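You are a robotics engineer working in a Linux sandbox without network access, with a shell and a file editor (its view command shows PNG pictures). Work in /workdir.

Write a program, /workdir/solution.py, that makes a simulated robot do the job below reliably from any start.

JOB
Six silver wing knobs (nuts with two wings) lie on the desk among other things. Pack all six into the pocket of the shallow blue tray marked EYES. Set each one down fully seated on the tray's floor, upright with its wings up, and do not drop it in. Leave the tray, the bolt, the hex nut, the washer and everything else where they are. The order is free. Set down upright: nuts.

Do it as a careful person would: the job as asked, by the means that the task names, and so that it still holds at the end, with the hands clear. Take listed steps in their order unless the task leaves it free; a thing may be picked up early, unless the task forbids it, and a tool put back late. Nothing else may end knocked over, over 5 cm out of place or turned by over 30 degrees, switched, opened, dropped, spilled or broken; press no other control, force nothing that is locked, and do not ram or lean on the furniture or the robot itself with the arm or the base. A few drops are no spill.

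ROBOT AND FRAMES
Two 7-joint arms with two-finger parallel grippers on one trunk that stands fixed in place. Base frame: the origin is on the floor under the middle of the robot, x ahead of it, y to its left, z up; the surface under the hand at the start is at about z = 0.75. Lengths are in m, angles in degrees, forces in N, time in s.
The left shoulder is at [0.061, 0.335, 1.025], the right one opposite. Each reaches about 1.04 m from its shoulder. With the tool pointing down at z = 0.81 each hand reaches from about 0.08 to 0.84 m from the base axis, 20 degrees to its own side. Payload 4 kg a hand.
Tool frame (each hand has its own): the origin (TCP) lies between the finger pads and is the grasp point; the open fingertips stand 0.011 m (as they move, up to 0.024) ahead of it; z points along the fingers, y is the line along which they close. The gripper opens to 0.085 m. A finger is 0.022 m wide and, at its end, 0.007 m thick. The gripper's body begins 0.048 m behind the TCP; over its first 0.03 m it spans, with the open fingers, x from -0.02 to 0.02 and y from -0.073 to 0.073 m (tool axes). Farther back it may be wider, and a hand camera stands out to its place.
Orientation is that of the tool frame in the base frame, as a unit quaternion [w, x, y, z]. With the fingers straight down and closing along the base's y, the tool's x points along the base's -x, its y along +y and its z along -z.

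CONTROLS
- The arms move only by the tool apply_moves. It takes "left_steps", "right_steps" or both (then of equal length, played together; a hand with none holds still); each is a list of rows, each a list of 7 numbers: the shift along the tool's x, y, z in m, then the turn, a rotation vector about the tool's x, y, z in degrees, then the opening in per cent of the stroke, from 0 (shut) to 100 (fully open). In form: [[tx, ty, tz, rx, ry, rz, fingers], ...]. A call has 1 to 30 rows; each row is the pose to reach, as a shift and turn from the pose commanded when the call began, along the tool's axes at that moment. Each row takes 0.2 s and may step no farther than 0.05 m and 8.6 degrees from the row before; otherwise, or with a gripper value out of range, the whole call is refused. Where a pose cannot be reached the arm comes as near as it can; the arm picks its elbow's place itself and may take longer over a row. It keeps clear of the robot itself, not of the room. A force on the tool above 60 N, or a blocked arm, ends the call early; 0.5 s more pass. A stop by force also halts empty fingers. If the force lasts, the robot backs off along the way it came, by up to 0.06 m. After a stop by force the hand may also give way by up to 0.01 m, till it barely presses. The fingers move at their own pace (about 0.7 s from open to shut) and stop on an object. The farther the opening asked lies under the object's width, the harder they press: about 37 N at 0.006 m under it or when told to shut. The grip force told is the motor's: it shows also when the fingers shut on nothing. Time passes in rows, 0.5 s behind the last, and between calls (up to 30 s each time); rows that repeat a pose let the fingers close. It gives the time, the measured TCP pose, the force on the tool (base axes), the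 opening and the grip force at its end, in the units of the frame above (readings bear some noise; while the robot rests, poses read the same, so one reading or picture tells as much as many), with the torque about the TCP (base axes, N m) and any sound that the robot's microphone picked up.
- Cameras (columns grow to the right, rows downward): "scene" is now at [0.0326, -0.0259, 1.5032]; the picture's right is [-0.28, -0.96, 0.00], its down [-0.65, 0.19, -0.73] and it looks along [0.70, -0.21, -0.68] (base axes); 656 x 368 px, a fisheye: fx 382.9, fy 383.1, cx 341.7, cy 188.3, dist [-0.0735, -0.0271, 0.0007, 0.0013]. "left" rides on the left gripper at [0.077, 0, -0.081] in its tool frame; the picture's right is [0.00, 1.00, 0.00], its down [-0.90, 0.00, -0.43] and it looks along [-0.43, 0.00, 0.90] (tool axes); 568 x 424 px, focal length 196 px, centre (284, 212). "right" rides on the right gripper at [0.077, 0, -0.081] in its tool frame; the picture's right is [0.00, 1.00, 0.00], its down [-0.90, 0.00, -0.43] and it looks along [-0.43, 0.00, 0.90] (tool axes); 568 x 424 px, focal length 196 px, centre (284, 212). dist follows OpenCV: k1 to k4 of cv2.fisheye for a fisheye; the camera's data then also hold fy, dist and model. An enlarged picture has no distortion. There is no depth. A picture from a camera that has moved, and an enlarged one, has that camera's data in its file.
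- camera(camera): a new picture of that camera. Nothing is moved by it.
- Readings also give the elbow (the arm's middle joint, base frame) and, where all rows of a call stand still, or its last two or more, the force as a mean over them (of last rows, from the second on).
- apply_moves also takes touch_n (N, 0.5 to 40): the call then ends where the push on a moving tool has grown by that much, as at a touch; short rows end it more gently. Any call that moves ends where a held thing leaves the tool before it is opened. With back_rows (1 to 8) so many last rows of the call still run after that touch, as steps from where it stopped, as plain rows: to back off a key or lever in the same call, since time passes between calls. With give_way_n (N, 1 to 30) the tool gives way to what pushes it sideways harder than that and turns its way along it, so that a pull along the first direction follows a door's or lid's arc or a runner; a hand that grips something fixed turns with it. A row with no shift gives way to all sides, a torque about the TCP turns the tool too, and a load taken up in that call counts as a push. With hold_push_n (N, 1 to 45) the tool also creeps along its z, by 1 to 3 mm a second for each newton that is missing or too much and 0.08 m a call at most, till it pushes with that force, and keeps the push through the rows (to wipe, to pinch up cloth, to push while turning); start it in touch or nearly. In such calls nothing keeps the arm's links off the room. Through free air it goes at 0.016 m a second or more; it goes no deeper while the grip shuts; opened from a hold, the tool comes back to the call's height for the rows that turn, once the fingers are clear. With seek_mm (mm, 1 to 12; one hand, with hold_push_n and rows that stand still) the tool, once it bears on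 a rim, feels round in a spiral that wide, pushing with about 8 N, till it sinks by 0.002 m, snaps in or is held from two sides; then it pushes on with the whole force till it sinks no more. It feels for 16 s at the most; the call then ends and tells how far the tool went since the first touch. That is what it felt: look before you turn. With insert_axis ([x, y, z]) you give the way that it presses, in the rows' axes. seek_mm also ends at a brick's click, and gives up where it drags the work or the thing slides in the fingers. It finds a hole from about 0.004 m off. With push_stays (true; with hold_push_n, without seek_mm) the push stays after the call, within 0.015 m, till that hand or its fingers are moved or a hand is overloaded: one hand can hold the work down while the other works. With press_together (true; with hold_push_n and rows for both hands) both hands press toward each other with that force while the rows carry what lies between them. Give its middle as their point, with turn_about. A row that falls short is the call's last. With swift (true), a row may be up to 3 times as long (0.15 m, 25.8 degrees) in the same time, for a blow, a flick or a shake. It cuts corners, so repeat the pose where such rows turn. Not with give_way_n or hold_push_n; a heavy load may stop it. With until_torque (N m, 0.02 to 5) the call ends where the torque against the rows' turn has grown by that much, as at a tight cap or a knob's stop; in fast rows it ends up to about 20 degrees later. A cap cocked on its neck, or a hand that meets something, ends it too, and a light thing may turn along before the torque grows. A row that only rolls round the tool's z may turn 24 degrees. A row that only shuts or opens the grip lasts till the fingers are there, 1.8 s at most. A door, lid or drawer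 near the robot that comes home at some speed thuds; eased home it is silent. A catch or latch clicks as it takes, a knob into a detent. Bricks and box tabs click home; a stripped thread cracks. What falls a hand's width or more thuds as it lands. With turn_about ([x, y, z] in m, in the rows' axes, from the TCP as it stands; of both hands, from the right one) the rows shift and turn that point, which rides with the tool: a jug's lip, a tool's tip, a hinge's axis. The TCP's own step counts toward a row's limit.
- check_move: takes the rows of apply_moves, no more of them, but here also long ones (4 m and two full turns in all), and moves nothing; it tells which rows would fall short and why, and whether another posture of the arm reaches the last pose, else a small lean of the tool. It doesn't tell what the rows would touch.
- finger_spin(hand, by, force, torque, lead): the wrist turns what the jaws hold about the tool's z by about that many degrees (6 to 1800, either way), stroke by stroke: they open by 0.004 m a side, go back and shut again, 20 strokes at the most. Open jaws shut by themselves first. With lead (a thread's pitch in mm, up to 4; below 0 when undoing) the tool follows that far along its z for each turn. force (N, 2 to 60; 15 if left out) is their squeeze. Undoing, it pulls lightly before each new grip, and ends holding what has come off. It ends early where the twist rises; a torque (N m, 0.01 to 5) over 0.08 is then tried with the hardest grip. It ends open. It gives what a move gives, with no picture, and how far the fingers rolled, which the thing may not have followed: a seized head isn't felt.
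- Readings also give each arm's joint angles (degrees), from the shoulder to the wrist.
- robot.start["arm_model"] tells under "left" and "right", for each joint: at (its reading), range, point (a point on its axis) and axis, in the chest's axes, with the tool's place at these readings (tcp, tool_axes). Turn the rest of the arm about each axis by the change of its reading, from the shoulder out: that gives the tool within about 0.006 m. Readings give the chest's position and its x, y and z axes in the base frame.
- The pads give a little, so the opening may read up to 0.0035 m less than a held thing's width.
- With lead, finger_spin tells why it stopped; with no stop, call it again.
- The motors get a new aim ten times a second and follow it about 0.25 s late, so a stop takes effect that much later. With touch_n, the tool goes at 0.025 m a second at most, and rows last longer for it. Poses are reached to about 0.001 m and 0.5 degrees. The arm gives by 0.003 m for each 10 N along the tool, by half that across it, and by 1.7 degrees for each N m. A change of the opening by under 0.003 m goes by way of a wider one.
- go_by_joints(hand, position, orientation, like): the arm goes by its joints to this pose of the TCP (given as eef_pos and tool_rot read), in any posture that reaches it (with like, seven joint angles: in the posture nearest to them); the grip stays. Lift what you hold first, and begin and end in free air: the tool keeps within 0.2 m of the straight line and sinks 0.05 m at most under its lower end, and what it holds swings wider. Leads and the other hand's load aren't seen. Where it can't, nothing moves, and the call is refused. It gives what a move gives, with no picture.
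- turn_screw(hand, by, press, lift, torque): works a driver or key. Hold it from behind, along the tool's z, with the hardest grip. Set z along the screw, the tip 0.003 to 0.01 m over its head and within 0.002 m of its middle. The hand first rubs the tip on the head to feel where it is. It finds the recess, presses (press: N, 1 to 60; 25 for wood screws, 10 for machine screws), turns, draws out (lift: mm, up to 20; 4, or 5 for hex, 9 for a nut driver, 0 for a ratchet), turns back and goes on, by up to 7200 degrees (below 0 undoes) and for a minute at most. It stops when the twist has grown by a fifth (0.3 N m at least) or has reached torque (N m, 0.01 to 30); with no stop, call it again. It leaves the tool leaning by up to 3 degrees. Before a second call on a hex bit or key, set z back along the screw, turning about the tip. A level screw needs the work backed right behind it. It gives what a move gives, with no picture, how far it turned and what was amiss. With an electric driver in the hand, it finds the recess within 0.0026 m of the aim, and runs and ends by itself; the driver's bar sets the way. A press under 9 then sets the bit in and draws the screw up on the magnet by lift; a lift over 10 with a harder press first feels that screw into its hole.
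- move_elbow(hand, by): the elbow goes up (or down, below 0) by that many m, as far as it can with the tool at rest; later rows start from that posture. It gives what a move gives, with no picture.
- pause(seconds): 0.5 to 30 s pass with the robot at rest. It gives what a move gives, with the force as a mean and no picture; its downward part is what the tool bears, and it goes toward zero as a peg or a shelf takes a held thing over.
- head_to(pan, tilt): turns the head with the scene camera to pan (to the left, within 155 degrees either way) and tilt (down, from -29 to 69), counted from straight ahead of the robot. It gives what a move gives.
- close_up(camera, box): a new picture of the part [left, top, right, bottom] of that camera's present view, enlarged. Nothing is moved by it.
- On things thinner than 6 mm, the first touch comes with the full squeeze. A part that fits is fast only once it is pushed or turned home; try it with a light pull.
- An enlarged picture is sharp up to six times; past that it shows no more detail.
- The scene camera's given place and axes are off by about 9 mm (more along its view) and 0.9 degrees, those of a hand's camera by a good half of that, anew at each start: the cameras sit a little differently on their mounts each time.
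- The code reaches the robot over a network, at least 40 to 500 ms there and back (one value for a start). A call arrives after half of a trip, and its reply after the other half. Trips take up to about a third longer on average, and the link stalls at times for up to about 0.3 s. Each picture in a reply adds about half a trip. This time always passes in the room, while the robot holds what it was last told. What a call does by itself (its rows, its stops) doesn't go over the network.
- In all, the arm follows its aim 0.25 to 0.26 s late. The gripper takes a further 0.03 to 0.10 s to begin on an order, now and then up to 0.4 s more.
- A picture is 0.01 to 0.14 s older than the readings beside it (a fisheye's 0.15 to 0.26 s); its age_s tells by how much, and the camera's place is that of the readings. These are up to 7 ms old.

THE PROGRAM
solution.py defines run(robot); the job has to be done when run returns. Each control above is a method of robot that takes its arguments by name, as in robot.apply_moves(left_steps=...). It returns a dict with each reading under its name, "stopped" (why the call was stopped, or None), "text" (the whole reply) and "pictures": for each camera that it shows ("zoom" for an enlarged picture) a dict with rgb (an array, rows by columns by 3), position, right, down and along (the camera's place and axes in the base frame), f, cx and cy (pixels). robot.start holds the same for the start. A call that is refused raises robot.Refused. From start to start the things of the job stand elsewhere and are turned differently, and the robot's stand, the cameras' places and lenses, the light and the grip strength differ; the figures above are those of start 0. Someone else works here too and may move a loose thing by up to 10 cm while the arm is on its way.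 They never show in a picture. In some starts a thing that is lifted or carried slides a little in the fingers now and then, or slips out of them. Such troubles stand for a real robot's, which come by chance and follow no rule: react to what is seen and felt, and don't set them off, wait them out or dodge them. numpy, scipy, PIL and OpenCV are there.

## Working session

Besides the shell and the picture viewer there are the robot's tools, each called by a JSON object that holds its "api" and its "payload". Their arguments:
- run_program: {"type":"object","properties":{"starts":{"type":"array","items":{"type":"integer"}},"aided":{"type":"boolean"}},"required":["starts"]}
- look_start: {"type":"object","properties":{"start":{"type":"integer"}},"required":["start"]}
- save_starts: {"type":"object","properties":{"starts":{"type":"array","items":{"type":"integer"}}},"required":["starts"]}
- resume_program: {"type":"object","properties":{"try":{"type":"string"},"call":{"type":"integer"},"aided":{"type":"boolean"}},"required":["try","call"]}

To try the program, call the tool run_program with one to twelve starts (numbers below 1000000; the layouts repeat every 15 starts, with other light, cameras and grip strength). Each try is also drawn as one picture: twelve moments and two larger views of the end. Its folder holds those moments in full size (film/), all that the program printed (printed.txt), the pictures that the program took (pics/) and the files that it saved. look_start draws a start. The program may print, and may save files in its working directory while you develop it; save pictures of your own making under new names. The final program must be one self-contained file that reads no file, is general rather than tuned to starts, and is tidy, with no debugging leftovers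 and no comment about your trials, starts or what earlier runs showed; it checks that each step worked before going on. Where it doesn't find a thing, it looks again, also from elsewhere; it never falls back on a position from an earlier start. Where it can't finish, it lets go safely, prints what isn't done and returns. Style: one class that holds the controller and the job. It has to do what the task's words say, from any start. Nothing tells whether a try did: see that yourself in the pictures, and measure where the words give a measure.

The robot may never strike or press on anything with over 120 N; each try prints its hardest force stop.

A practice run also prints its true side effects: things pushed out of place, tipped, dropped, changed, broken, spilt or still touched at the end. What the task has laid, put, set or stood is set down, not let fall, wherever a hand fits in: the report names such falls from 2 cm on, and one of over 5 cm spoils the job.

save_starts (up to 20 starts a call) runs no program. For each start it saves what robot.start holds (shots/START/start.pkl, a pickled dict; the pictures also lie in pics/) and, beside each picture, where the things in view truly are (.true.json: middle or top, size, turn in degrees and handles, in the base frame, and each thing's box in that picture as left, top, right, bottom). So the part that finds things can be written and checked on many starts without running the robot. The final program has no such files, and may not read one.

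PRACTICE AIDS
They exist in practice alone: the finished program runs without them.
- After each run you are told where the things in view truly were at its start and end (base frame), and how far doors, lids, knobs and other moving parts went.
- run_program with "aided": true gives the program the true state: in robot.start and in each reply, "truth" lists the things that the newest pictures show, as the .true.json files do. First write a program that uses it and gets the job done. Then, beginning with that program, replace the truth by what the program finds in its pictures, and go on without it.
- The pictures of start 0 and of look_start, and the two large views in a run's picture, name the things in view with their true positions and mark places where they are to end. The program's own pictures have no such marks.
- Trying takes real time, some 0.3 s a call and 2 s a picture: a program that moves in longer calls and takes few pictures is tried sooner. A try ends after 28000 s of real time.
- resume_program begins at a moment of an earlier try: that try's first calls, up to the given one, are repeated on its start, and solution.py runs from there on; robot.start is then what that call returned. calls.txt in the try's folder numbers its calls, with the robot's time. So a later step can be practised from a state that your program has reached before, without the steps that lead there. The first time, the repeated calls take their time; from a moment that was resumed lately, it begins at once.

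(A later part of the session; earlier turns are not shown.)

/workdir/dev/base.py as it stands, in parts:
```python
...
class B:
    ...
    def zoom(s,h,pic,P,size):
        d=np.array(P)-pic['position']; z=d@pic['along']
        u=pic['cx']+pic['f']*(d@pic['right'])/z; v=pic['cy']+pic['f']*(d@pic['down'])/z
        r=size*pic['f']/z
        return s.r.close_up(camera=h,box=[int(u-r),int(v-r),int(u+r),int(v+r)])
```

{"api": "run_program", "payload": {"starts": [134,135,136,137,138,139,140,141,142,143,144,145]}}

```text
start 134: the program ran to its end; ended at 394 s after 191 calls; force stops 0; side effects: none; picture: runs/029_start134/film.png
truly, at the start (base frame, m): wing nut middle [0.597, -0.12, 0.76], turned -113.0 degrees; eye tray middle [0.69, -0.089, 0.766], turned -101.0 degrees; wing nut middle [0.699, 0.077, 0.76], turned -6.0 degrees; wing nut middle [0.498, -0.036, 0.76], turned 131.0 degrees; wing nut middle [0.45, -0.352, 0.76], turned 133.0 degrees; wing nut middle [0.536, -0.161, 0.76], turned 142.0 degrees; wing nut middle [0.487, -0.218, 0.76], turned -145.0 degrees; bolt middle [0.58, 0.05, 0.759], turned -90.0 degrees; washer middle [0.61, -0.31, 0.751], turned -90.0 degrees; nut middle [0.54, -0.075, 0.754], turned -90.0 degrees; brass screw eye middle [0.8, 0.1, 0.804], turned -90.0 degrees; brass screw eye middle [0.8, 0.16, 0.804], turned -90.0 degrees; brass screw eye middle [0.8, 0.04, 0.804], turned -90.0 degrees; test block middle [0.8, 0.1, 0.772], turned -90.0 degrees; pen pot middle [0.75, -0.3, 0.799], turned -90.0 degrees; vision computer middle [0.802, -0.46, 0.934], turned -90.0 degrees
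truly, at the end (base frame, m): wing nut middle [0.674, -0.048, 0.764], turned 170.0 degrees; eye tray middle [0.69, -0.089, 0.766], turned -101.0 degrees; wing nut middle [0.716, -0.056, 0.764], turned -12.0 degrees; wing nut middle [0.713, -0.093, 0.764], turned 169.0 degrees; wing nut middle [0.669, -0.085, 0.764], turned 169.0 degrees; wing nut middle [0.66, -0.121, 0.764], turned 169.0 degrees; wing nut middle [0.705, -0.129, 0.764], turned 169.0 degrees; capture button middle [0.425, 0.58, 0.784], slid to -0.0 (shut 0.0, open 0.002); washer middle [0.61, -0.31, 0.751], turned -90.0 degrees; vision computer middle [0.802, -0.46, 0.934], turned -90.0 degrees
truly, parts that move: capture button slides from 0 (shut) to 2 (open) mm: -0 at the start, -0 to -0 on the way, -0 at the end; vision computer power button slides from 0 (shut) to 2 (open) mm: -0 at the start, -0 to -0 on the way, -0 at the end
All six wing nuts stand upright in the tray.

start 135: the program ran to its end; ended at 327 s after 185 calls; force stops 0; side effects: none; picture: runs/029_start135/film.png
truly, at the start (base frame, m): wing nut middle [0.624, 0.194, 0.76], turned 164.0 degrees; eye tray middle [0.619, -0.095, 0.766], turned -69.0 degrees; wing nut middle [0.663, 0.066, 0.76], turned 85.0 degrees; wing nut middle [0.405, -0.022, 0.76], turned -81.0 degrees; wing nut middle [0.511, -0.149, 0.76], turned -78.0 degrees; wing nut middle [0.45, -0.289, 0.76], turned 108.0 degrees; wing nut middle [0.42, -0.342, 0.76], turned 64.0 degrees; bolt middle [0.53, 0.1, 0.759], turned -90.0 degrees; washer middle [0.56, -0.26, 0.751], turned -90.0 degrees; brass screw eye middle [0.75, 0.15, 0.804], turned -90.0 degrees; brass screw eye middle [0.75, 0.09, 0.804], turned -90.0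 degrees; brass screw eye middle [0.75, 0.21, 0.804], turned -90.0 degrees; nut middle [0.49, -0.025, 0.754], turned -90.0 degrees; test block middle [0.75, 0.15, 0.772], turned -90.0 degrees; pen pot middle [0.7, -0.25, 0.799], turned -90.0 degrees; vision computer middle [0.752, -0.41, 0.934], turned -90.0 degrees
truly, at the end (base frame, m): wing nut middle [0.586, -0.069, 0.763], turned -158.0 degrees; eye tray middle [0.62, -0.095, 0.766], turned -69.0 degrees; wing nut middle [0.626, -0.053, 0.763], turned 10.0 degrees; wing nut middle [0.613, -0.138, 0.763], turned -158.0 degrees; wing nut middle [0.653, -0.123, 0.763], turned -158.0 degrees; wing nut middle [0.599, -0.103, 0.763], turned -158.0 degrees; wing nut middle [0.641, -0.084, 0.763], turned 22.0 degrees; capture button middle [0.375, 0.63, 0.784], slid to -0.0 (shut 0.0, open 0.002); vision computer middle [0.752, -0.41, 0.934], turned -90.0 degrees; pen pot middle [0.7, -0.25, 0.799], turned -90.0 degrees
truly, parts that move: capture button slides from 0 (shut) to 2 (open) mm: -0 at the start, -0 to -0 on the way, -0 at the end; vision computer power button slides from 0 (shut) to 2 (open) mm: -0 at the start, -0 to -0 on the way, -0 at the end
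All six wing nuts stand upright in the tray.

start 136: the program ran to its end; ended at 346 s after 198 calls; force stops 0; side effects: none; picture: runs/029_start136/film.png
truly, at the start (base frame, m): wing nut middle [0.37, 0.141, 0.76], turned 119.0 degrees; eye tray middle [0.559, -0.104, 0.766], turned 136.0 degrees; wing nut middle [0.6, 0.119, 0.76], turned 9.0 degrees; wing nut middle [0.408, 0.037, 0.76], turned 12.0 degrees; wing nut middle [0.481, -0.341, 0.76], turned -4.0 degrees; wing nut middle [0.379, -0.076, 0.76], turned -59.0 degrees; wing nut middle [0.403, -0.342, 0.76], turned -108.0 degrees; vision computer power button middle [0.513, -0.498, 0.977], slid to -0.0 (shut 0.0, open 0.002); washer middle [0.51, -0.31, 0.751], turned -90.0 degrees; bolt middle [0.48, 0.05, 0.759], turned -90.0 degrees; pen pot middle [0.65, -0.3, 0.799], turned -90.0 degrees; vision computer middle [0.702, -0.46, 0.934], turned -90.0 degrees; nut middle [0.44, -0.075, 0.754], turned -90.0 degrees; brass screw eye middle [0.7, 0.1, 0.804], turned -90.0 degrees; brass screw eye middle [0.7, 0.04, 0.804], turned -90.0 degrees; brass screw eye middle [0.7, 0.16, 0.804], turned -90.0 degrees
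truly, at the end (base frame, m): wing nut middle [0.602, -0.112, 0.763], turned 46.0 degrees; eye tray middle [0.559, -0.104, 0.766], turned 136.0 degrees; wing nut middle [0.517, -0.094, 0.763], turned -134.0 degrees; wing nut middle [0.548, -0.062, 0.763], turned 46.0 degrees; wing nut middle [0.543, -0.121, 0.763], turned 46.0 degrees; wing nut middle [0.57, -0.147, 0.763], turned -135.0 degrees; wing nut middle [0.576, -0.09, 0.763], turned -134.0 degrees; vision computer power button middle [0.513, -0.498, 0.977], slid to -0.0 (shut 0.0, open 0.002); capture button middle [0.325, 0.58, 0.784], slid to -0.0 (shut 0.0, open 0.002); washer middle [0.51, -0.31, 0.751], turned -90.0 degrees; vision computer middle [0.702, -0.46, 0.934], turned -90.0 degrees; pen pot middle [0.65, -0.3, 0.799], turned -90.0 degrees; peg stand middle [0.544, 0.846, 0.792], turned -76.0 degrees
truly, parts that move: vision computer power button slides from 0 (shut) to 2 (open) mm: -0 at the start, -0 to -0 on the way, -0 at the end; capture button slides from 0 (shut) to 2 (open) mm: -0 at the start, -0 to -0 on the way, -0 at the end
Looking again, as the fingers did not close on the nut as they should
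All six wing nuts stand upright in the tray.

start 137: the program ran to its end; ended at 370 s after 207 calls; force stops 0; side effects: none; picture: runs/029_start137/film.png
truly, at the start (base frame, m): wing nut middle [0.646, 0.203, 0.76], turned 125.0 degrees; eye tray middle [0.667, -0.051, 0.766], turned -26.0 degrees; wing nut middle [0.534, 0.063, 0.76], turned 118.0 degrees; wing nut middle [0.562, -0.191, 0.76], turned 30.0 degrees; wing nut middle [0.457, 0.141, 0.76], turned -76.0 degrees; wing nut middle [0.462, -0.1, 0.76], turned 84.0 degrees; wing nut middle [0.493, -0.383, 0.76], turned -13.0 degrees; washer middle [0.61, -0.26, 0.751], turned -90.0 degrees; pen pot middle [0.75, -0.25, 0.799], turned -90.0 degrees; bolt middle [0.58, 0.1, 0.759], turned -90.0 degrees; nut middle [0.54, -0.025, 0.754], turned -90.0 degrees; vision computer middle [0.802, -0.41, 0.934], turned -90.0 degrees; eraser middle [0.78, -0.12, 0.756], turned -90.0 degrees; brass screw eye middle [0.8, 0.15, 0.804], turned -90.0 degrees; brass screw eye middle [0.8, 0.21, 0.804], turned -90.0 degrees; brass screw eye middle [0.8, 0.09, 0.804], turned -90.0 degrees
truly, at the end (base frame, m): wing nut middle [0.711, -0.046, 0.764], turned 64.0 degrees; eye tray middle [0.667, -0.051, 0.766], turned -26.0 degrees; wing nut middle [0.677, -0.032, 0.764], turned 64.0 degrees; wing nut middle [0.691, -0.087, 0.764], turned -117.0 degrees; wing nut middle [0.658, -0.071, 0.764], turned 63.0 degrees; capture button middle [0.425, 0.63, 0.784], slid to -0.0 (shut 0.0, open 0.002); vision computer middle [0.802, -0.41, 0.934], turned -90.0 degrees
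truly, parts that move: capture button slides from 0 (shut) to 2 (open) mm: -0 at the start, -0 to -0 on the way, -0 at the end; vision computer power button slides from 0 (shut) to 2 (open) mm: -0 at the start, -0 to -0 on the way, -0 at the end
Looking again, as the fingers did not close on the nut as they should
All six wing nuts stand upright in the tray.

start 138: the program ran to its end; ended at 380 s after 175 calls; force stops 0; side effects: none; picture: runs/029_start138/film.png
truly, at the start (base frame, m): wing nut middle [0.514, 0.166, 0.76], turned 28.0 degrees; eye tray middle [0.584, -0.04, 0.766], turned 99.0 degrees; wing nut middle [0.426, 0.219, 0.76], turned 146.0 degrees; wing nut middle [0.416, 0.018, 0.76], turned -88.0 degrees; wing nut middle [0.385, -0.064, 0.76], turned 125.0 degrees; wing nut middle [0.559, -0.199, 0.76], turned 7.0 degrees; wing nut middle [0.406, -0.303, 0.76], turned 100.0 degrees; bolt middle [0.48, 0.1, 0.759], turned -90.0 degrees; brass screw eye middle [0.7, 0.21, 0.804], turned -90.0 degrees; brass screw eye middle [0.7, 0.15, 0.804], turned -90.0 degrees; washer middle [0.51, -0.26, 0.751], turned -90.0 degrees; brass screw eye middle [0.7, 0.09, 0.804], turned -90.0 degrees; test block middle [0.7, 0.15, 0.772], turned -90.0 degrees; nut middle [0.44, -0.025, 0.754], turned -90.0 degrees; pen pot middle [0.65, -0.25, 0.799], turned -90.0 degrees; vision computer middle [0.702, -0.41, 0.934], turned -90.0 degrees
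truly, at the end (base frame, m): wing nut middle [0.6, 0.0, 0.764], turned 8.0 degrees; eye tray middle [0.584, -0.04, 0.766], turned 99.0 degrees; wing nut middle [0.611, -0.074, 0.764], turned -170.0 degrees; wing nut middle [0.568, -0.079, 0.764], turned -172.0 degrees; wing nut middle [0.562, -0.044, 0.764], turned 9.0 degrees; wing nut middle [0.607, -0.039, 0.764], turned -170.0 degrees; capture button middle [0.325, 0.63, 0.784], slid to -0.0 (shut 0.0, open 0.002); vision computer middle [0.702, -0.41, 0.934], turned -90.0 degrees; pen pot middle [0.65, -0.25, 0.799], turned -90.0 degrees
truly, parts that move: capture button slides from 0 (shut) to 2 (open) mm: -0 at the start, -0 to -0 on the way, -0 at the end; vision computer power button slides from 0 (shut) to 2 (open) mm: -0 at the start, -0 to -0 on the way, -0 at the end
All six wing nuts stand upright in the tray.

start 139: the program ran to its end; ended at 384 s after 227 calls; force stops 0; side effects: none; picture: runs/029_start139/film.png
truly, at the start (base frame, m): wing nut middle [0.466, 0.191, 0.76], turned 86.0 degrees; eye tray middle [0.626, 0.041, 0.766], turned -171.0 degrees; wing nut middle [0.524, 0.231, 0.76], turned -16.0 degrees; wing nut middle [0.437, 0.131, 0.76], turned -154.0 degrees; wing nut middle [0.515, -0.138, 0.76], turned -98.0 degrees; wing nut middle [0.436, -0.234, 0.76], turned -43.0 degrees; wing nut middle [0.461, -0.1, 0.76], turned 59.0 degrees; bolt middle [0.53, 0.15, 0.759], turned -90.0 degrees; washer middle [0.56, -0.21, 0.751], turned -90.0 degrees; brass screw eye middle [0.75, 0.2, 0.804], turned -90.0 degrees; brass screw eye middle [0.75, 0.26, 0.804], turned -90.0 degrees; brass screw eye middle [0.75, 0.14, 0.804], turned -90.0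 degrees; test block middle [0.75, 0.2, 0.772], turned -90.0 degrees; pen pot middle [0.7, -0.2, 0.799], turned -90.0 degrees; vision computer middle [0.752, -0.36, 0.934], turned -90.0 degrees; nut middle [0.49, 0.025, 0.754], turned -90.0 degrees
truly, at the end (base frame, m): wing nut middle [0.667, 0.026, 0.764], turned 99.0 degrees; eye tray middle [0.627, 0.041, 0.766], turned -171.0 degrees; wing nut middle [0.659, 0.071, 0.764], turned 99.0 degrees; wing nut middle [0.623, 0.065, 0.764], turned -92.0 degrees; wing nut middle [0.631, 0.022, 0.764], turned -81.0 degrees; wing nut middle [0.587, 0.059, 0.764], turned -80.0 degrees; wing nut middle [0.595, 0.013, 0.764], turned 99.0 degrees; capture button middle [0.375, 0.68, 0.784], slid to -0.0 (shut 0.0, open 0.002); washer middle [0.56, -0.21, 0.751], turned -90.0 degrees; vision computer middle [0.752, -0.36, 0.934], turned -90.0 degrees; bolt middle [0.53, 0.15, 0.759], turned -90.0 degrees
truly, parts that move: vision computer power button slides from 0 (shut) to 2 (open) mm: -0 at the start, -0 to -0 on the way, -0 at the end; capture button slides from 0 (shut) to 2 (open) mm: -0 at the start, -0 to -0 on the way, -0 at the end
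Looking again, as the fingers did not close on the nut as they should
Looking again, as a nut is no longer where it was seen
All six wing nuts stand upright in the tray.

start 140: the program ran to its end; ended at 537 s after 241 calls; force stops 0; side effects: none; picture: runs/029_start140/film.png
truly, at the start (base frame, m): wing nut middle [0.591, 0.084, 0.76], turned 5.0 degrees; eye tray middle [0.545, -0.175, 0.766], turned -172.0 degrees; wing nut middle [0.478, 0.021, 0.76], turned -177.0 degrees; wing nut middle [0.414, -0.01, 0.76], turned 62.0 degrees; wing nut middle [0.607, 0.003, 0.76], turned -29.0 degrees; wing nut middle [0.621, -0.339, 0.76], turned -53.0 degrees; wing nut middle [0.51, -0.291, 0.76], turned 21.0 degrees; bolt middle [0.53, 0.05, 0.759], turned -90.0 degrees; washer middle [0.56, -0.31, 0.751], turned -90.0 degrees; pen pot middle [0.7, -0.3, 0.799], turned -90.0 degrees; brass screw eye middle [0.75, 0.1, 0.804], turned -90.0 degrees; brass screw eye middle [0.75, 0.16, 0.804], turned -90.0 degrees; vision computer middle [0.752, -0.46, 0.934], turned -90.0 degrees; brass screw eye middle [0.75, 0.04, 0.804], turned -90.0 degrees; nut middle [0.49, -0.075, 0.754], turned -90.0 degrees; test block middle [0.75, 0.1, 0.772], turned -90.0 degrees
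truly, at the end (base frame, m): wing nut middle [0.579, -0.148, 0.764], turned 98.0 degrees; eye tray middle [0.545, -0.175, 0.766], turned -172.0 degrees; wing nut middle [0.513, -0.202, 0.764], turned 98.0 degrees; wing nut middle [0.585, -0.193, 0.764], turned 99.0 degrees; wing nut middle [0.507, -0.157, 0.764], turned -83.0 degrees; wing nut middle [0.549, -0.197, 0.764], turned -82.0 degrees; wing nut middle [0.544, -0.155, 0.764], turned 98.0 degrees; capture button middle [0.375, 0.58, 0.784], slid to -0.0 (shut 0.0, open 0.002); vision computer middle [0.752, -0.46, 0.934], turned -90.0 degrees; pen pot middle [0.7, -0.3, 0.799], turned -90.0 degrees
truly, parts that move: capture button slides from 0 (shut) to 2 (open) mm: -0 at the start, -0 to -0 on the way, -0 at the end; vision computer power button slides from 0 (shut) to 2 (open) mm: -0 at the start, -0 to -0 on the way, -0 at the end
Looking again, as no grip and place suit a nut
Looking again, as no grip and place suit a nut
All six wing nuts stand upright in the tray.

start 141: the program ran to its end; ended at 394 s after 202 calls; force stops 0; side effects: none; picture: runs/029_start141/film.png
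truly, at the start (base frame, m): wing nut middle [0.571, 0.198, 0.76], turned 143.0 degrees; eye tray middle [0.59, -0.08, 0.766], turned -90.0 degrees; wing nut middle [0.438, -0.017, 0.76], turned -117.0 degrees; wing nut middle [0.483, -0.036, 0.76], turned -141.0 degrees; wing nut middle [0.414, -0.074, 0.76], turned 57.0 degrees; wing nut middle [0.547, -0.208, 0.76], turned 81.0 degrees; wing nut middle [0.427, -0.404, 0.76], turned -174.0 degrees; vision computer power button middle [0.563, -0.498, 0.977], slid to -0.0 (shut 0.0, open 0.002); washer middle [0.56, -0.31, 0.751], turned -90.0 degrees; pen pot middle [0.7, -0.3, 0.799], turned -90.0 degrees; vision computer middle [0.752, -0.46, 0.934], turned -90.0 degrees; bolt middle [0.53, 0.05, 0.759], turned -90.0 degrees; eraser middle [0.73, -0.17, 0.756], turned -90.0 degrees; nut middle [0.49, -0.075, 0.754], turned -90.0 degrees; brass screw eye middle [0.75, 0.1, 0.804], turned -90.0 degrees; brass screw eye middle [0.75, 0.04, 0.804], turned -90.0 degrees
truly, at the end (base frame, m): wing nut middle [0.613, -0.044, 0.764], turned 168.0 degrees; eye tray middle [0.59, -0.08, 0.766], turned -90.0 degrees; wing nut middle [0.569, -0.117, 0.764], turned 179.0 degrees; wing nut middle [0.57, -0.043, 0.764], turned 180.0 degrees; wing nut middle [0.614, -0.118, 0.764], turned -1.0 degrees; wing nut middle [0.571, -0.08, 0.764], turned -1.0 degrees; wing nut middle [0.615, -0.076, 0.764], turned 179.0 degrees; capture button middle [0.375, 0.58, 0.784], slid to -0.0 (shut 0.0, open 0.002); washer middle [0.56, -0.31, 0.751], turned -90.0 degrees; vision computer middle [0.752, -0.46, 0.934], turned -90.0 degrees; pen pot middle [0.7, -0.3, 0.799], turned -90.0 degrees
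truly, parts that move: vision computer power button slides from 0 (shut) to 2 (open) mm: -0 at the start, -0 to -0 on the way, -0 at the end; capture button slides from 0 (shut) to 2 (open) mm: -0 at the start, -0 to -0 on the way, -0 at the end
All six wing nuts stand upright in the tray.

start 142: the program ran to its end; ended at 377 s after 176 calls; force stops 0; side effects: none; picture: runs/029_start142/film.png
truly, at the start (base frame, m): wing nut middle [0.519, 0.221, 0.76], turned -165.0 degrees; eye tray middle [0.602, 0.045, 0.766], turned 2.0 degrees; wing nut middle [0.616, 0.158, 0.76], turned -64.0 degrees; wing nut middle [0.455, -0.091, 0.76], turned -92.0 degrees; wing nut middle [0.483, 0.064, 0.76], turned 33.0 degrees; wing nut middle [0.404, -0.162, 0.76], turned 88.0 degrees; wing nut middle [0.604, -0.129, 0.76], turned 2.0 degrees; vision computer power button middle [0.563, -0.398, 0.977], slid to -0.0 (shut 0.0, open 0.002); washer middle [0.56, -0.21, 0.751], turned -90.0 degrees; brass screw eye middle [0.75, 0.26, 0.804], turned -90.0 degrees; bolt middle [0.53, 0.15, 0.759], turned -90.0 degrees; brass screw eye middle [0.75, 0.2, 0.804], turned -90.0 degrees; pen pot middle [0.7, -0.2, 0.799], turned -90.0 degrees; vision computer middle [0.752, -0.36, 0.934], turned -90.0 degrees; test block middle [0.75, 0.2, 0.772], turned -90.0 degrees; brass screw eye middle [0.75, 0.14, 0.804], turned -90.0 degrees
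truly, at the end (base frame, m): wing nut middle [0.602, 0.065, 0.764], turned -88.0 degrees; eye tray middle [0.602, 0.045, 0.766], turned 2.0 degrees; wing nut middle [0.64, 0.023, 0.764], turned -88.0 degrees; wing nut middle [0.564, 0.064, 0.764], turned -88.0 degrees; wing nut middle [0.566, 0.018, 0.764], turned 92.0 degrees; wing nut middle [0.602, 0.023, 0.764], turned 92.0 degrees; wing nut middle [0.639, 0.065, 0.764], turned 92.0 degrees; capture button middle [0.375, 0.68, 0.784], slid to -0.0 (shut 0.0, open 0.002); vision computer middle [0.752, -0.36, 0.934], turned -90.0 degrees; bolt middle [0.53, 0.15, 0.759], turned -90.0 degrees
truly, parts that move: vision computer power button slides from 0 (shut) to 2 (open) mm: -0 at the start, -0 to -0 on the way, -0 at the end; capture button slides from 0 (shut) to 2 (open) mm: -0 at the start, -0 to -0 on the way, -0 at the end
All six wing nuts stand upright in the tray.

start 143: the program ran to its end; ended at 392 s after 204 calls; force stops 0; side effects: none; picture: runs/029_start143/film.png
truly, at the start (base frame, m): wing nut middle [0.649, 0.16, 0.76], turned 78.0 degrees; eye tray middle [0.581, -0.051, 0.766], turned 103.0 degrees; wing nut middle [0.397, 0.098, 0.76], turned 112.0 degrees; wing nut middle [0.55, 0.185, 0.76], turned 107.0 degrees; wing nut middle [0.476, 0.013, 0.76], turned -157.0 degrees; wing nut middle [0.567, -0.217, 0.76], turned 12.0 degrees; wing nut middle [0.609, -0.265, 0.76], turned 131.0 degrees; vision computer power button middle [0.563, -0.448, 0.977], slid to -0.0 (shut 0.0, open 0.002); bolt middle [0.53, 0.1, 0.759], turned -90.0 degrees; washer middle [0.56, -0.26, 0.751], turned -90.0 degrees; brass screw eye middle [0.75, 0.21, 0.804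], turned -90.0 degrees; pen pot middle [0.7, -0.25, 0.799], turned -90.0 degrees; vision computer middle [0.752, -0.41, 0.934], turned -90.0 degrees; brass screw eye middle [0.75, 0.15, 0.804], turned -90.0 degrees; nut middle [0.49, -0.025, 0.754], turned -90.0 degrees; brass screw eye middle [0.75, 0.09, 0.804], turned -90.0 degrees
truly, at the end (base frame, m): wing nut middle [0.611, -0.083, 0.764], turned 14.0 degrees; eye tray middle [0.581, -0.051, 0.766], turned 103.0 degrees; wing nut middle [0.593, -0.011, 0.764], turned 13.0 degrees; wing nut middle [0.551, -0.022, 0.764], turned -167.0 degrees; wing nut middle [0.566, -0.095, 0.764], turned -166.0 degrees; wing nut middle [0.558, -0.056, 0.764], turned 14.0 degrees; wing nut middle [0.599, -0.048, 0.764], turned -167.0 degrees; capture button middle [0.375, 0.63, 0.784], slid to -0.0 (shut 0.0, open 0.002); washer middle [0.56, -0.26, 0.751], turned -90.0 degrees; vision computer middle [0.752, -0.41, 0.934], turned -90.0 degrees; pen pot middle [0.7, -0.25, 0.799], turned -90.0 degrees
truly, parts that move: vision computer power button slides from 0 (shut) to 2 (open) mm: -0 at the start, -0 to -0 on the way, -0 at the end; capture button slides from 0 (shut) to 2 (open) mm: -0 at the start, -0 to -0 on the way, -0 at the end
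Looking again, as the right hand did not get where it was sent: out of reach
Skipping a view, as the right hand did not get where it was sent: out of reach
All six wing nuts stand upright in the tray.

start 144: the program ran to its end; ended at 448 s after 230 calls; force stops 0; side effects: none; picture: runs/029_start144/film.png
truly, at the start (base frame, m): wing nut middle [0.57, 0.287, 0.76], turned 53.0 degrees; eye tray middle [0.644, 0.064, 0.766], turned -86.0 degrees; wing nut middle [0.42, 0.145, 0.76], turned 45.0 degrees; wing nut middle [0.512, -0.021, 0.76], turned -126.0 degrees; wing nut middle [0.46, -0.104, 0.76], turned -143.0 degrees; wing nut middle [0.453, -0.319, 0.76], turned -36.0 degrees; wing nut middle [0.565, -0.085, 0.76], turned -8.0 degrees; vision computer power button middle [0.563, -0.398, 0.977], slid to -0.0 (shut 0.0, open 0.002); brass screw eye middle [0.75, 0.26, 0.804], turned -90.0 degrees; bolt middle [0.53, 0.15, 0.759], turned -90.0 degrees; brass screw eye middle [0.75, 0.2, 0.804], turned -90.0 degrees; brass screw eye middle [0.75, 0.14, 0.804], turned -90.0 degrees; test block middle [0.75, 0.2, 0.772], turned -90.0 degrees; washer middle [0.56, -0.21, 0.751], turned -90.0 degrees; vision computer middle [0.752, -0.36, 0.934], turned -90.0 degrees; pen pot middle [0.7, -0.2, 0.799], turned -90.0 degrees
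truly, at the end (base frame, m): wing nut middle [0.665, 0.103, 0.764], turned 3.0 degrees; eye tray middle [0.645, 0.065, 0.766], turned -86.0 degrees; wing nut middle [0.667, 0.067, 0.764], turned -176.0 degrees; wing nut middle [0.62, 0.101, 0.764], turned -177.0 degrees; wing nut middle [0.624, 0.025, 0.764], turned -176.0 degrees; wing nut middle [0.622, 0.062, 0.764], turned 3.0 degrees; wing nut middle [0.668, 0.029, 0.764], turned 4.0 degrees; capture button middle [0.375, 0.68, 0.784], slid to -0.0 (shut 0.0, open 0.002); vision computer middle [0.752, -0.36, 0.934], turned -90.0 degrees; bolt middle [0.53, 0.15, 0.759], turned -90.0 degrees
truly, parts that move: vision computer power button slides from 0 (shut) to 2 (open) mm: -0 at the start, -0 to -0 on the way, -0 at the end; capture button slides from 0 (shut) to 2 (open) mm: -0 at the start, -0 to -0 on the way, -0 at the end
Looking again, as the nut did not come down on the floor
All six wing nuts stand upright in the tray.

start 145: the program ran to its end; ended at 403 s after 214 calls; force stops 0; side effects: none; picture: runs/029_start145/film.png
truly, at the start (base frame, m): wing nut middle [0.81, 0.161, 0.76], turned 149.0 degrees; eye tray middle [0.777, 0.012, 0.766], turned 115.0 degrees; wing nut middle [0.626, 0.19, 0.76], turned -31.0 degrees; wing nut middle [0.679, 0.232, 0.76], turned 113.0 degrees; wing nut middle [0.651, -0.04, 0.76], turned 72.0 degrees; wing nut middle [0.642, -0.111, 0.76], turned 108.0 degrees; wing nut middle [0.681, -0.307, 0.76], turned 12.0 degrees; bolt middle [0.68, 0.15, 0.759], turned -90.0 degrees; washer middle [0.71, -0.21, 0.751], turned -90.0 degrees; nut middle [0.64, 0.025, 0.754], turned -90.0 degrees; pen pot middle [0.85, -0.2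, 0.799], turned -90.0 degrees; vision computer middle [0.902, -0.36, 0.934], turned -90.0 degrees
truly, at the end (base frame, m): wing nut middle [0.796, 0.02, 0.764], turned -155.0 degrees; eye tray middle [0.778, 0.012, 0.766], turned 115.0 degrees; wing nut middle [0.815, -0.013, 0.764], turned -155.0 degrees; wing nut middle [0.741, 0.036, 0.764], turned 25.0 degrees; wing nut middle [0.774, -0.031, 0.764], turned 25.0 degrees; wing nut middle [0.757, 0.002, 0.764], turned 25.0 degrees
truly, parts that move: capture button slides from 0 (shut) to 2 (open) mm: -0 at the start, -0 to -0 on the way, -0 at the end; vision computer power button slides from 0 (shut) to 2 (open) mm: -0 at the start, -0 to -0 on the way, -0 at the end
Looking again, as a nut is no longer where it was seen
All six wing nuts stand upright in the tray.
```

```bash
cd /workdir/dev; python - <<'E'
import glob,cv2,numpy as np,json,os
ims=[]
for d in sorted(glob.glob('/workdir/runs/029_start*')):
    f=sorted(p for p in glob.glob(d+'/pics/*.png') if p.endswith(('left.png','right.png')))
    # the last hand picture that is followed by enlarged ones
    z=sorted(glob.glob(d+'/pics/*zoom.png'))[-1]
    f=[p for p in f if os.path.basename(p)<os.path.basename(z)][-1]
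    im=cv2.imread(f); c=im.astype(float); b=(c[...,0]-c[...,2])/(c[...,0]+c[...,2]+30)>0.2
    n,l,s,m=cv2.connectedComponentsWithStats(b.astype(np.uint8)); k=1+s[1:,4].argmax(); x,y=m[k].astype(int)
    im=cv2.copyMakeBorder(im,110,110,110,110,cv2.BORDER_CONSTANT)[y+10:y+210,x+5:x+215]
    im=cv2.resize(im,None,fx=1.8,fy=1.8,interpolation=cv2.INTER_CUBIC); cv2.putText(im,d[-3:],(5,25),0,0.9,(0,0,255),2); ims.append(im)
cv2.imwrite('ends029.png',np.vstack([np.hstack(ims[i:i+4]) for i in (0,4,8)]))
E
```

```text
(no output)
```

View /workdir/dev/ends029.png

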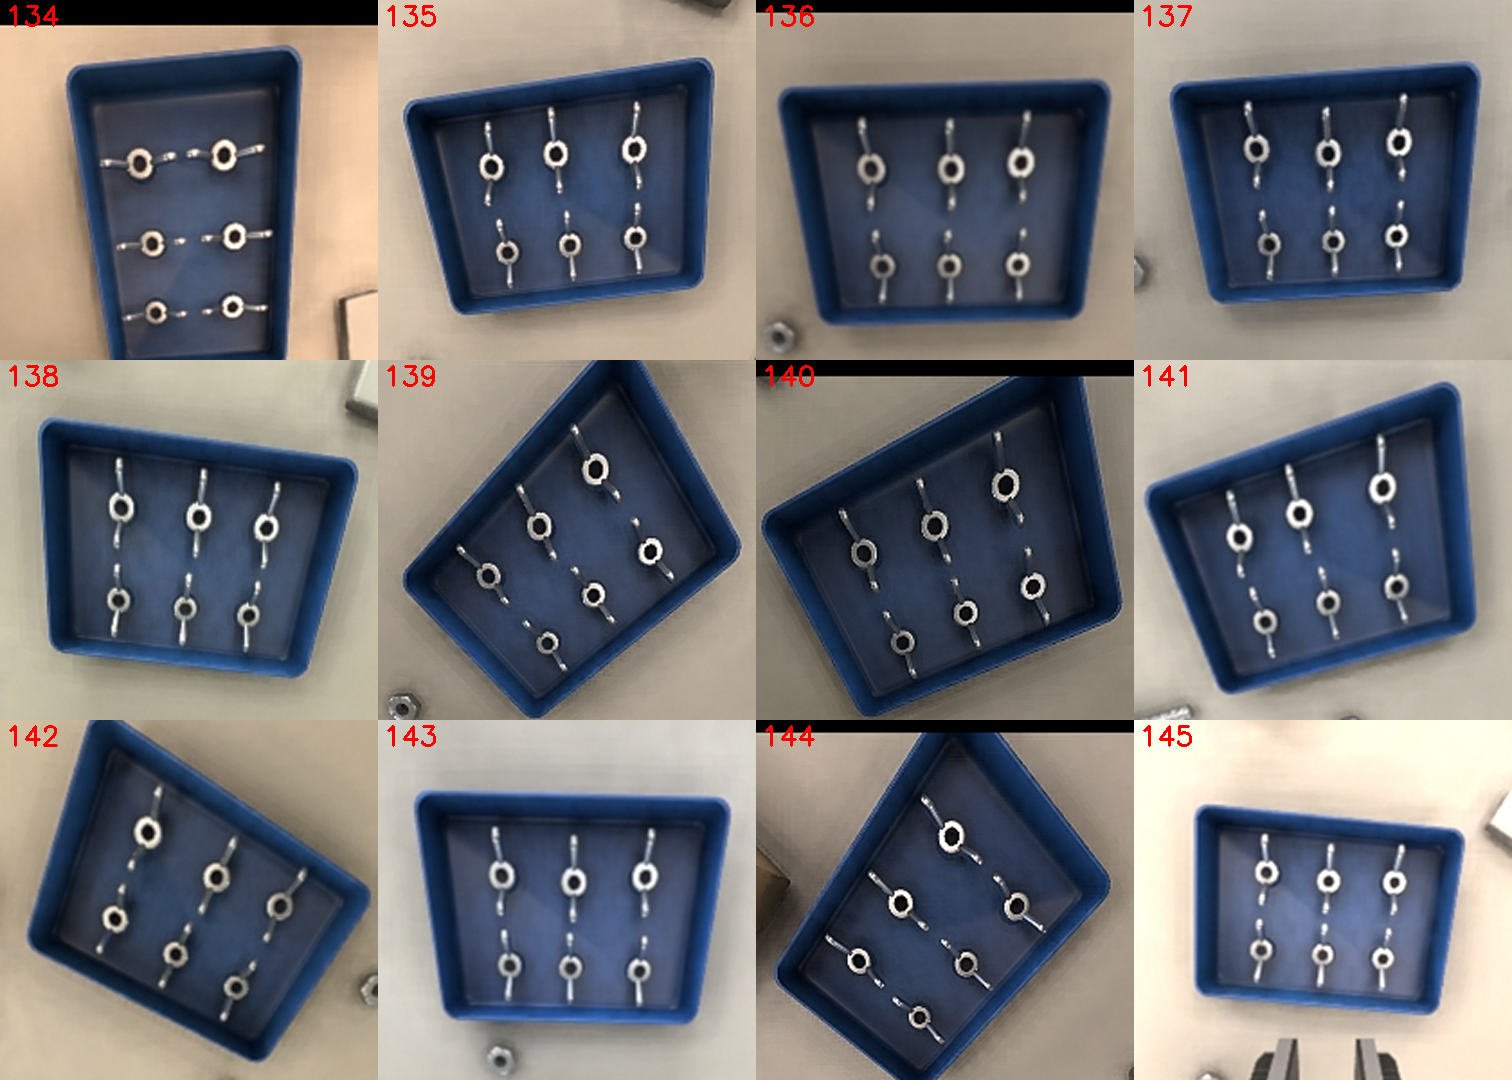

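```bash
cd /workdir/runs; for s in 144 136 137 139 143; do echo $s; awk '{printf "%s", ($3=="s"? substr($4,1,1):"?")} END{print ""}' 029_start$s/calls.txt; done; ls 029_start144; ls 029_start144/pics | grep png | grep -v zoom | tr '\n' ' '; cat 029_start144/pics/*_right.json | head -30; grep -v "apply_moves$\|camera$\|close_up$" 029_start14[34]/calls.txt
```

```text
144
aahcaacccccccccccccccccaccccccccaacccccccccccccaaaaccccccccccccacaacaccaaaaaaaaccaaaaaaaccaccaaaaaaacaaaaaaaaaaaaccaccaccaaaaaaacaaaaaaaccaccaaaaaaacaaaaaaaccaccaaaaaaaccaaaaaaaccaccaaaaaaacaaaaaaaccaaccaaaaaaaccaaaaaaaccaccccccca
136
aaahcaaaccccccccccacccccacccccccccccaaacccccccacaacaccaaaaaaacccaaaaaaaccaccaaaaaaaacccaccaaaaaaacaaaaaaaccaccaaaaaaacaaaaaaaccaccaaaaaaaccaaaaaaaccaccaaaaaaacaaaaaaaccaccaaaaaaaacaaaaaaaccaccccccca
137
aahcaaaccccccccccaccccccccacaaaccacacaccaaaaaaaaccaaaaaaaccaccaaaaaaaaccaccaaaaaaacaaaaaaaccaccaaaaaaacaaaaaaaccaccaaaaaaacaaaaaaaccaccaaaaaaacccaaaaaaaccaaccaaaaaaacaaaaaaaccaaaccaaaaaaaacaaaaaaaccaccccccca
139
aahcaaacccccccccccacccccccccacccccccccaaacccccccccccacaacaccaaaaaaaacccccaccaaaaaaacaaaaaaaccaccaaaaaaaccaaaaaaaccaccaaccccccccacccccccaccaaaaaaaccaaaaaaaccaccaaaaaaaccaaaaaaaccaccaaaaaaaccaaaaaaaccaccaaaaaaacaaaaaaaccaccccccca
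143
aahcaaaccccccccacccccacaaaccacaacaaccaaaaaaacaaaaaaaccaccaaaaaaacaaaaaaaccaccaccaaaaaaaccaaaaaaaccaccaaaaaaaccaaaaaaaccaaccaaaaaaaacaaaaaaaccaccaaaaaaaccccaaaaaaaccaaaaccaccaaaccaaaaaaacaaaaaaaccaccccccca
calls.txt
film
film.png
pics
printed.txt
solution.py
000_left.png 000_right.png 000_scene.png 010_left.png 032_left.png 045_left.png 069_right.png 084_right.png 088_right.png 091_right.png 103_right.png 113_right.png 117_right.png 128_right.png 142_right.png 146_right.png 150_right.png 160_right.png 168_right.png 172_right.png 182_right.png 191_right.png 194_right.png 204_right.png 214_right.png 217_right.png 227_right.png 236_right.png 240_left.png 250_left.png 260_left.png 263_left.png {"position": [0.429, -0.1983, 1.1306], "right": [0.0015, 1.0, 0.0001], "down": [0.9017, -0.0014, 0.4321], "along": [0.4321, -0.0006, -0.9017], "f": 196.5, "cx": 284.0, "cy": 212.0, "age_s": 0.026}{"position": [0.4555, -0.0676, 0.9741], "right": [0.2604, 0.9654, 0.001], "down": [0.9373, -0.2531, 0.2399], "along": [0.2318, -0.0616, -0.9708], "f": 196.5, "cx": 284.0, "cy": 212.0, "age_s": 0.033}{"position": [0.3553, -0.2846, 1.0439], "right": [0.2578, 0.9662, -0.0044], "down": [0.8718, -0.2306, 0.432], "along": [0.4164, -0.1153, -0.9018], "f": 196.5, "cx": 284.0, "cy": 212.0, "age_s": 0.031}{"position": [0.5576, -0.1901, 1.0633], "right": [-0.258, -0.9661, -0.0017], "down": [-0.9398, 0.2506, 0.2321], "along": [-0.2239, 0.0615, -0.9726], "f": 196.5, "cx": 284.0, "cy": 212.0, "age_s": 0.037}{"position": [0.4997, -0.3589, 0.9311], "right": [-0.5893, -0.8079, -0.0024], "down": [-0.7778, 0.5665, 0.2722], "along": [-0.2186, 0.1623, -0.9622], "f": 196.5, "cx": 284.0, "cy": 212.0, "age_s": 0.03}{"position": [0.6834, 0.0652, 0.9127], "right": [0.0555, -0.9984, -0.0042], "down": [-0.9619, -0.0546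, 0.2679], "along": [-0.2678, -0.0108, -0.9635], "f": 196.5, "cx": 284.0, "cy": 212.0, "age_s": 0.05}{"position": [0.6214, 0.0613, 0.9713], "right": [-0.0013, -1.0, 0.0004], "down": [-0.9073, 0.0013, 0.4205], "along": [-0.4205, 0.0002, -0.9073], "f": 196.5, "cx": 284.0, "cy": 212.0, "age_s": 0.018}{"position": [0.5221, -0.0587, 0.9196], "right": [0.5946, -0.804, 0.0032], "down": [-0.7247, -0.5343, 0.4352], "along": [-0.3481, -0.261, -0.9004], "f": 196.5, "cx": 284.0, "cy": 212.0, "age_s": 0.041}{"position": [0.701, 0.0316, 0.8996], "right": [0.0603, -0.9982, 0.0046], "down": [-0.9036, -0.0525, 0.4249], "along": [-0.4239, -0.0298, -0.9052], "f": 196.5, "cx": 284.0, "cy": 212.0, "age_s": 0.05}{"position": [0.643, 0.0638, 0.9668], "right": [0.5034, -0.864, 0.0085], "down": [-0.7803, -0.4504, 0.4342], "along": [-0.3712, -0.2251, -0.9008], "f": 196.5, "cx": 284.0, "cy": 212.0, "age_s": 0.021}{"position": [0.3669, -0.0509, 0.9885], "right": [0.5047, 0.8633, 0.0084], "down": [0.7759, -0.4579, 0.4339], "along": [0.3784, -0.2125, -0.9009], "f": 196.5, "cx": 284.0, "cy": 212.0, "age_s": 0.028}{"position": [0.5229, -0.0608, 0.915], "right": [0.5862, -0.8102, -0.0012], "down": [-0.7298, -0.5287, 0.4335], "along": [-0.3518, -0.2532, -0.9012], "f": 196.5, "cx": 284.0, "cy": 212.0, "age_s": 0.041}{"position": [0.7015, 0.03, 0.8985], "right": [0.0532, -0.9985, 0.0094], "down": [-0.9036, -0.0441, 0.426], "along": [-0.425, -0.031, -0.9047], "f": 196.5, "cx": 284.0, "cy": 212.0, "age_s": 0.037}{"position": [0.6214, 0.0238, 0.9715], "right": [-0.0065, -1.0, -0.0001], "down": [-0.9054, 0.0057, 0.4246], "along": [-0.4246, 0.0029, -0.9054], "f": 196.5, "cx": 284.0, "cy": 212.0, "age_s": 0.021}{"position": [0.6244, -0.0945, 0.9303], "right": [-0.1979, -0.9803, 0.0031], "down": [-0.944, 0.1914,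 0.2689], "along": [-0.2642, 0.0503, -0.9631], "f": 196.5, "cx": 284.0, "cy": 212.0, "age_s": 0.038}{"position": [0.7289, 0.0302, 0.9127], "right": [0.053, -0.9986, 0.0007], "down": [-0.9635, -0.051, 0.2625], "along": [-0.2621, -0.0146, -0.9649], "f": 196.5, "cx": 284.0, "cy": 212.0, "age_s": 0.017}{"position": [0.667, 0.0283, 0.9706], "right": [0.0015, -1.0, -0.0003], "down": [-0.9033, -0.0016, 0.429], "along": [-0.429, -0.0004, -0.9033], "f": 196.5, "cx": 284.0, "cy": 212.0, "age_s": 0.045}{"position": [0.5491, 0.0269, 0.9296], "right": [0.8039, -0.5948, -0.0005], "down": [-0.5729, -0.7747, 0.2675], "along": [-0.1595, -0.2148, -0.9635], "f": 196.5, "cx": 284.0, "cy": 212.0, "age_s": 0.018}{"position": [0.681, 0.1043, 0.9111], "right": [0.057, -0.9984, 0.0025], "down": [-0.9625, -0.0544, 0.266], "along": [-0.2655, -0.0176, -0.964], "f": 196.5, "cx": 284.0, "cy": 212.0, "age_s": 0.017}{"position": [0.621, 0.0991, 0.9723], "right": [0.0024, -1.0, -0.0074], "down": [-0.9054, -0.0053, 0.4246], "along": [-0.4246, 0.0056, -0.9054], "f": 196.5, "cx": 284.0, "cy": 212.0, "age_s": 0.047}{"position": [0.4837, 0.2142, 0.9014], "right": [0.7399, -0.6727, 0.0044], "down": [-0.5478, -0.5988, 0.5843], "along": [-0.3904, -0.4347, -0.8115], "f": 196.5, "cx": 284.0, "cy": 212.0, "age_s": 0.02}{"position": [0.5755, 0.0593, 0.8826], "right": [-0.057, 0.9984, 0.0033], "down": [0.8134, 0.0445, 0.58], "along": [0.579, 0.0358, -0.8146], "f": 196.5, "cx": 284.0, "cy": 212.0, "age_s": 0.019}{"position": [0.6693, 0.0661, 0.971], "right": [0.7042, -0.71, 0.0028], "down": [-0.6415, -0.6347, 0.4308], "along": [-0.3041, -0.3052, -0.9024], "f": 196.5, "cx": 284.0, "cy": 212.0, "age_s": 0.018}029_start143/calls.txt:3 9.1 s head_to
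029_start144/calls.txt:3 9.5 s head_to
```

```bash
cd /workdir/dev; python - <<'E'
import cv2,numpy as np
def sheet(run,names,out,cols=3):
    ims=[]
    for n in names:
        im=cv2.imread(f'/workdir/runs/{run}/pics/{n}.png'); im=cv2.resize(im,(568,424)); cv2.putText(im,n,(5,25),0,0.8,(0,0,255),2); ims.append(im)
    while len(ims)%cols: ims.append(ims[0]*0)
    cv2.imwrite(out,np.vstack([np.hstack(ims[i:i+cols]) for i in range(0,len(ims),cols)]))
sheet('029_start144',['113_right','117_right','128_right','142_right','150_right','160_right'],'m.png')
E
sed -n 98,116p /workdir/runs/029_start144/calls.txt | tr '\n' ';'
```

```text
98 193.7 s apply_moves;99 195.5 s apply_moves;100 202.1 s apply_moves;101 202.4 s camera;102 205.2 s apply_moves;103 206.6 s apply_moves;104 208.2 s apply_moves;105 210.1 s apply_moves;106 211.9 s apply_moves;107 217.9 s apply_moves;108 219.3 s apply_moves;109 221.1 s apply_moves;110 223.0 s apply_moves;111 224.1 s apply_moves;112 226.3 s apply_moves;113 228.9 s apply_moves;114 229.2 s camera;115 230.5 s close_up;116 235.6 s apply_moves;
```

View /workdir/dev/m.png

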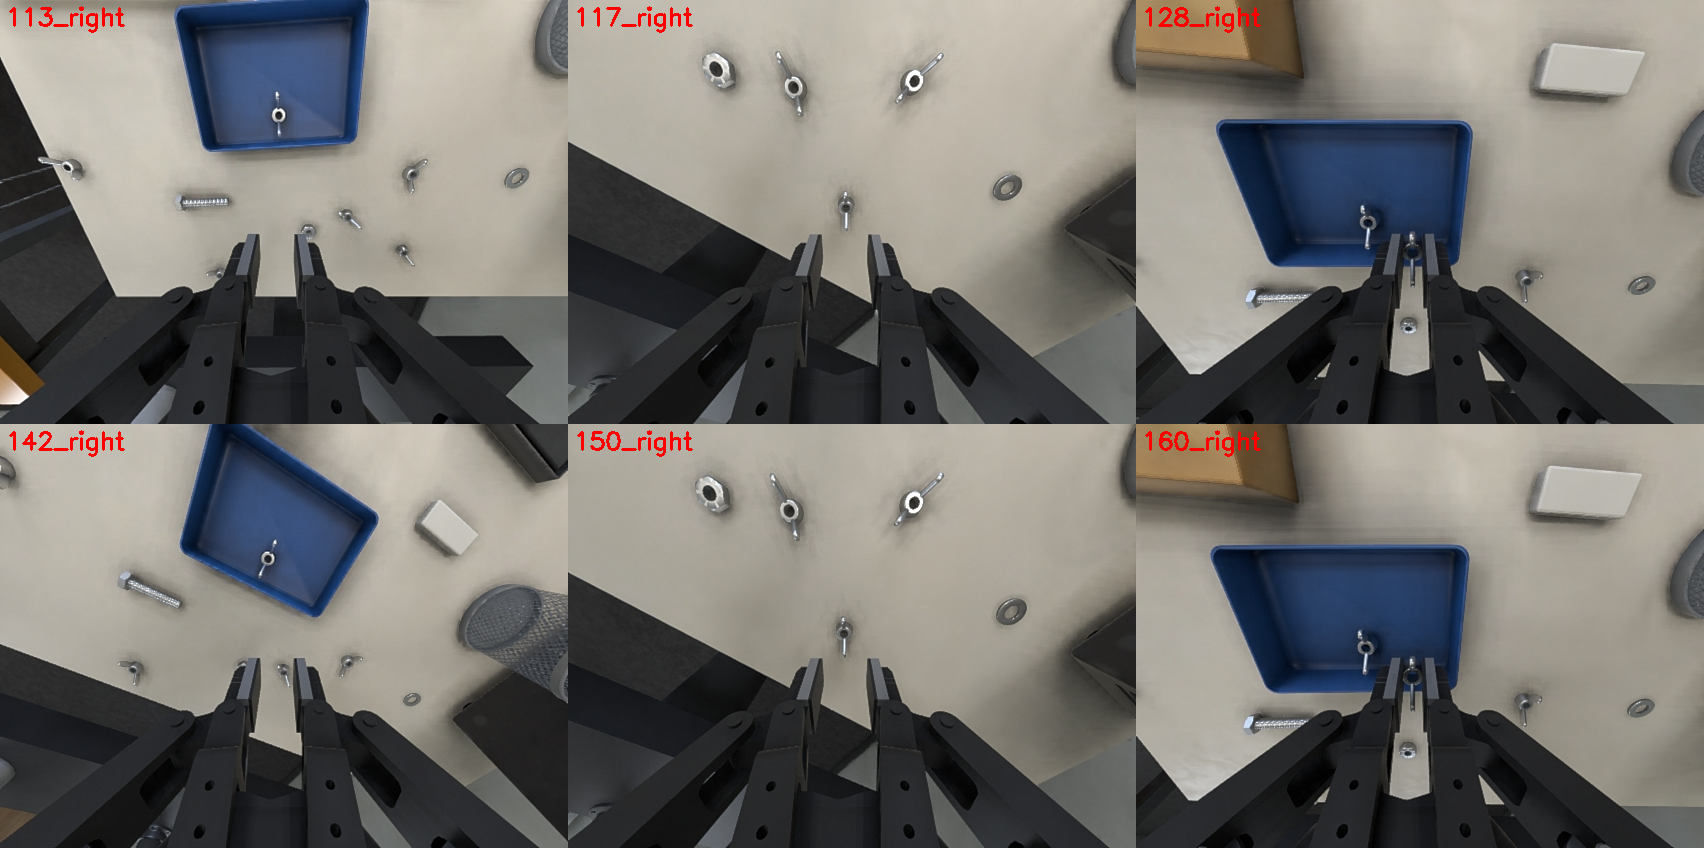

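```bash
cd /workdir; cat > solution.py <<'E'
def run(robot):
    print(robot.start["text"][:900])
    print(robot.start["stopped"], robot.start["right_eef_pos"], robot.start["right_contact_force"], robot.start["right_grip_width"])
E
```

```text
(no output)
```

{"api": "resume_program", "payload": {"try": "runs/029_start144", "call": 105}}

```text
start 144: the program ran to its end; ended at 205 s after 0 calls; force stops 0; side effects: spare wing nut is still touched; picture: runs/030_start144/film.png
truly, at the start (base frame, m): wing nut middle [0.57, 0.287, 0.76], turned 53.0 degrees; eye tray middle [0.644, 0.064, 0.766], turned -86.0 degrees; wing nut middle [0.42, 0.145, 0.76], turned 45.0 degrees; wing nut middle [0.512, -0.021, 0.76], turned -126.0 degrees; wing nut middle [0.46, -0.104, 0.76], turned -143.0 degrees; wing nut middle [0.453, -0.319, 0.76], turned -36.0 degrees; wing nut middle [0.565, -0.085, 0.76], turned -8.0 degrees; vision computer power button middle [0.563, -0.398, 0.977], slid to -0.0 (shut 0.0, open 0.002); brass screw eye middle [0.75, 0.26, 0.804], turned -90.0 degrees; bolt middle [0.53, 0.15, 0.759], turned -90.0 degrees; brass screw eye middle [0.75, 0.2, 0.804], turned -90.0 degrees; brass screw eye middle [0.75, 0.14, 0.804], turned -90.0 degrees; test block middle [0.75, 0.2, 0.772], turned -90.0 degrees; washer middle [0.56, -0.21, 0.751], turned -90.0 degrees; vision computer middle [0.752, -0.36, 0.934], turned -90.0 degrees; pen pot middle [0.7, -0.2, 0.799], turned -90.0 degrees
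truly, at the end (base frame, m): wing nut middle [0.57, 0.287, 0.76], turned 53.0 degrees; eye tray middle [0.644, 0.064, 0.766], turned -86.0 degrees; wing nut middle [0.42, 0.145, 0.76], turned 45.0 degrees; wing nut middle [0.512, -0.021, 0.76], turned -126.0 degrees; wing nut middle [0.625, 0.025, 0.764], turned -176.0 degrees; wing nut middle [0.622, 0.062, 0.764], turned 3.0 degrees; wing nut middle [0.565, -0.085, 0.76], turned -8.0 degrees; nut middle [0.49, 0.025, 0.754], turned -90.0 degrees; eraser middle [0.73, -0.07, 0.756], turned -90.0 degrees; bolt middle [0.53, 0.15, 0.759], turned -90.0 degrees; test block middle [0.75, 0.2, 0.772], turned -90.0 degrees; brass screw eye middle [0.75, 0.2, 0.804], turned -90.0 degrees; pen pot middle [0.7, -0.2, 0.799], turned -90.0 degrees; ink pad middle [0.87, -0.06, 0.758], turned -90.0 degrees; washer middle [0.56, -0.21, 0.751], turned -90.0 degrees; capture button middle [0.375, 0.68, 0.784], slid to -0.0 (shut 0.0, open 0.002)
truly, parts that move: vision computer power button slides from 0 (shut) to 2 (open) mm: -0 at the start, -0 to -0 on the way, -0 at the end; capture button slides from 0 (shut) to 2 (open) mm: -0 at the start, -0 to -0 on the way, -0 at the end
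time_s: 205.2
left_eef_pos: [0.3801, 0.4995, 0.9612]
left_tool_rot: [0.002, 0.708, -0.707, 0.0]
left_contact_force: [-0.4, -0.5, -0.6]
left_moment: [0.05, 0.01, 0.01]
left_grip_width: 0.0427
left_grip_force: 0.0
left_joint angles: [-74.5, 25.4, -63.9, 106.9, 25.2, 63.9, 91.2]
left_elbow: [0.0959, 0.5028, 1.4063]
right_eef_pos: [0.625, 0.0253, 0.7787]
right_tool_rot: [0.002, 1.0, 0.03, 0.002]
right_contact_force: [-0.3, -0.2, -0.3]
right_moment: [-0.04, 0.02, 0.01]
right_grip_width: 0.0127
right_grip_force: 43.8
right_joint angles: [27.2, 64.7, -14.3, 48.8, 14.2, 67.7, -35.5]
right_elbow: [0.3984, -0.1633, 1.2051]
right joints allow a turn about the tool's z of: [160.0, -230.0]
chest position: [0.0002, -0.0001, 1.0248]
chest axes: [[1.0, 0.0, 0.0], [0.0, 1.0, 0.0], [0.0, 0.0, 1.0]]
head pan, tilt: [0.0, 51.9]
stopped in row 6 (right hand): the force on the tool changed by as much as was a
stopped in row 6 (right hand): the force on the tool changed by as much as was asked; the commanded pose now lies on the row's line, as far along as the tool got [0.625, 0.0253, 0.7787] [-0.3, -0.2, -0.3] 0.0127
```

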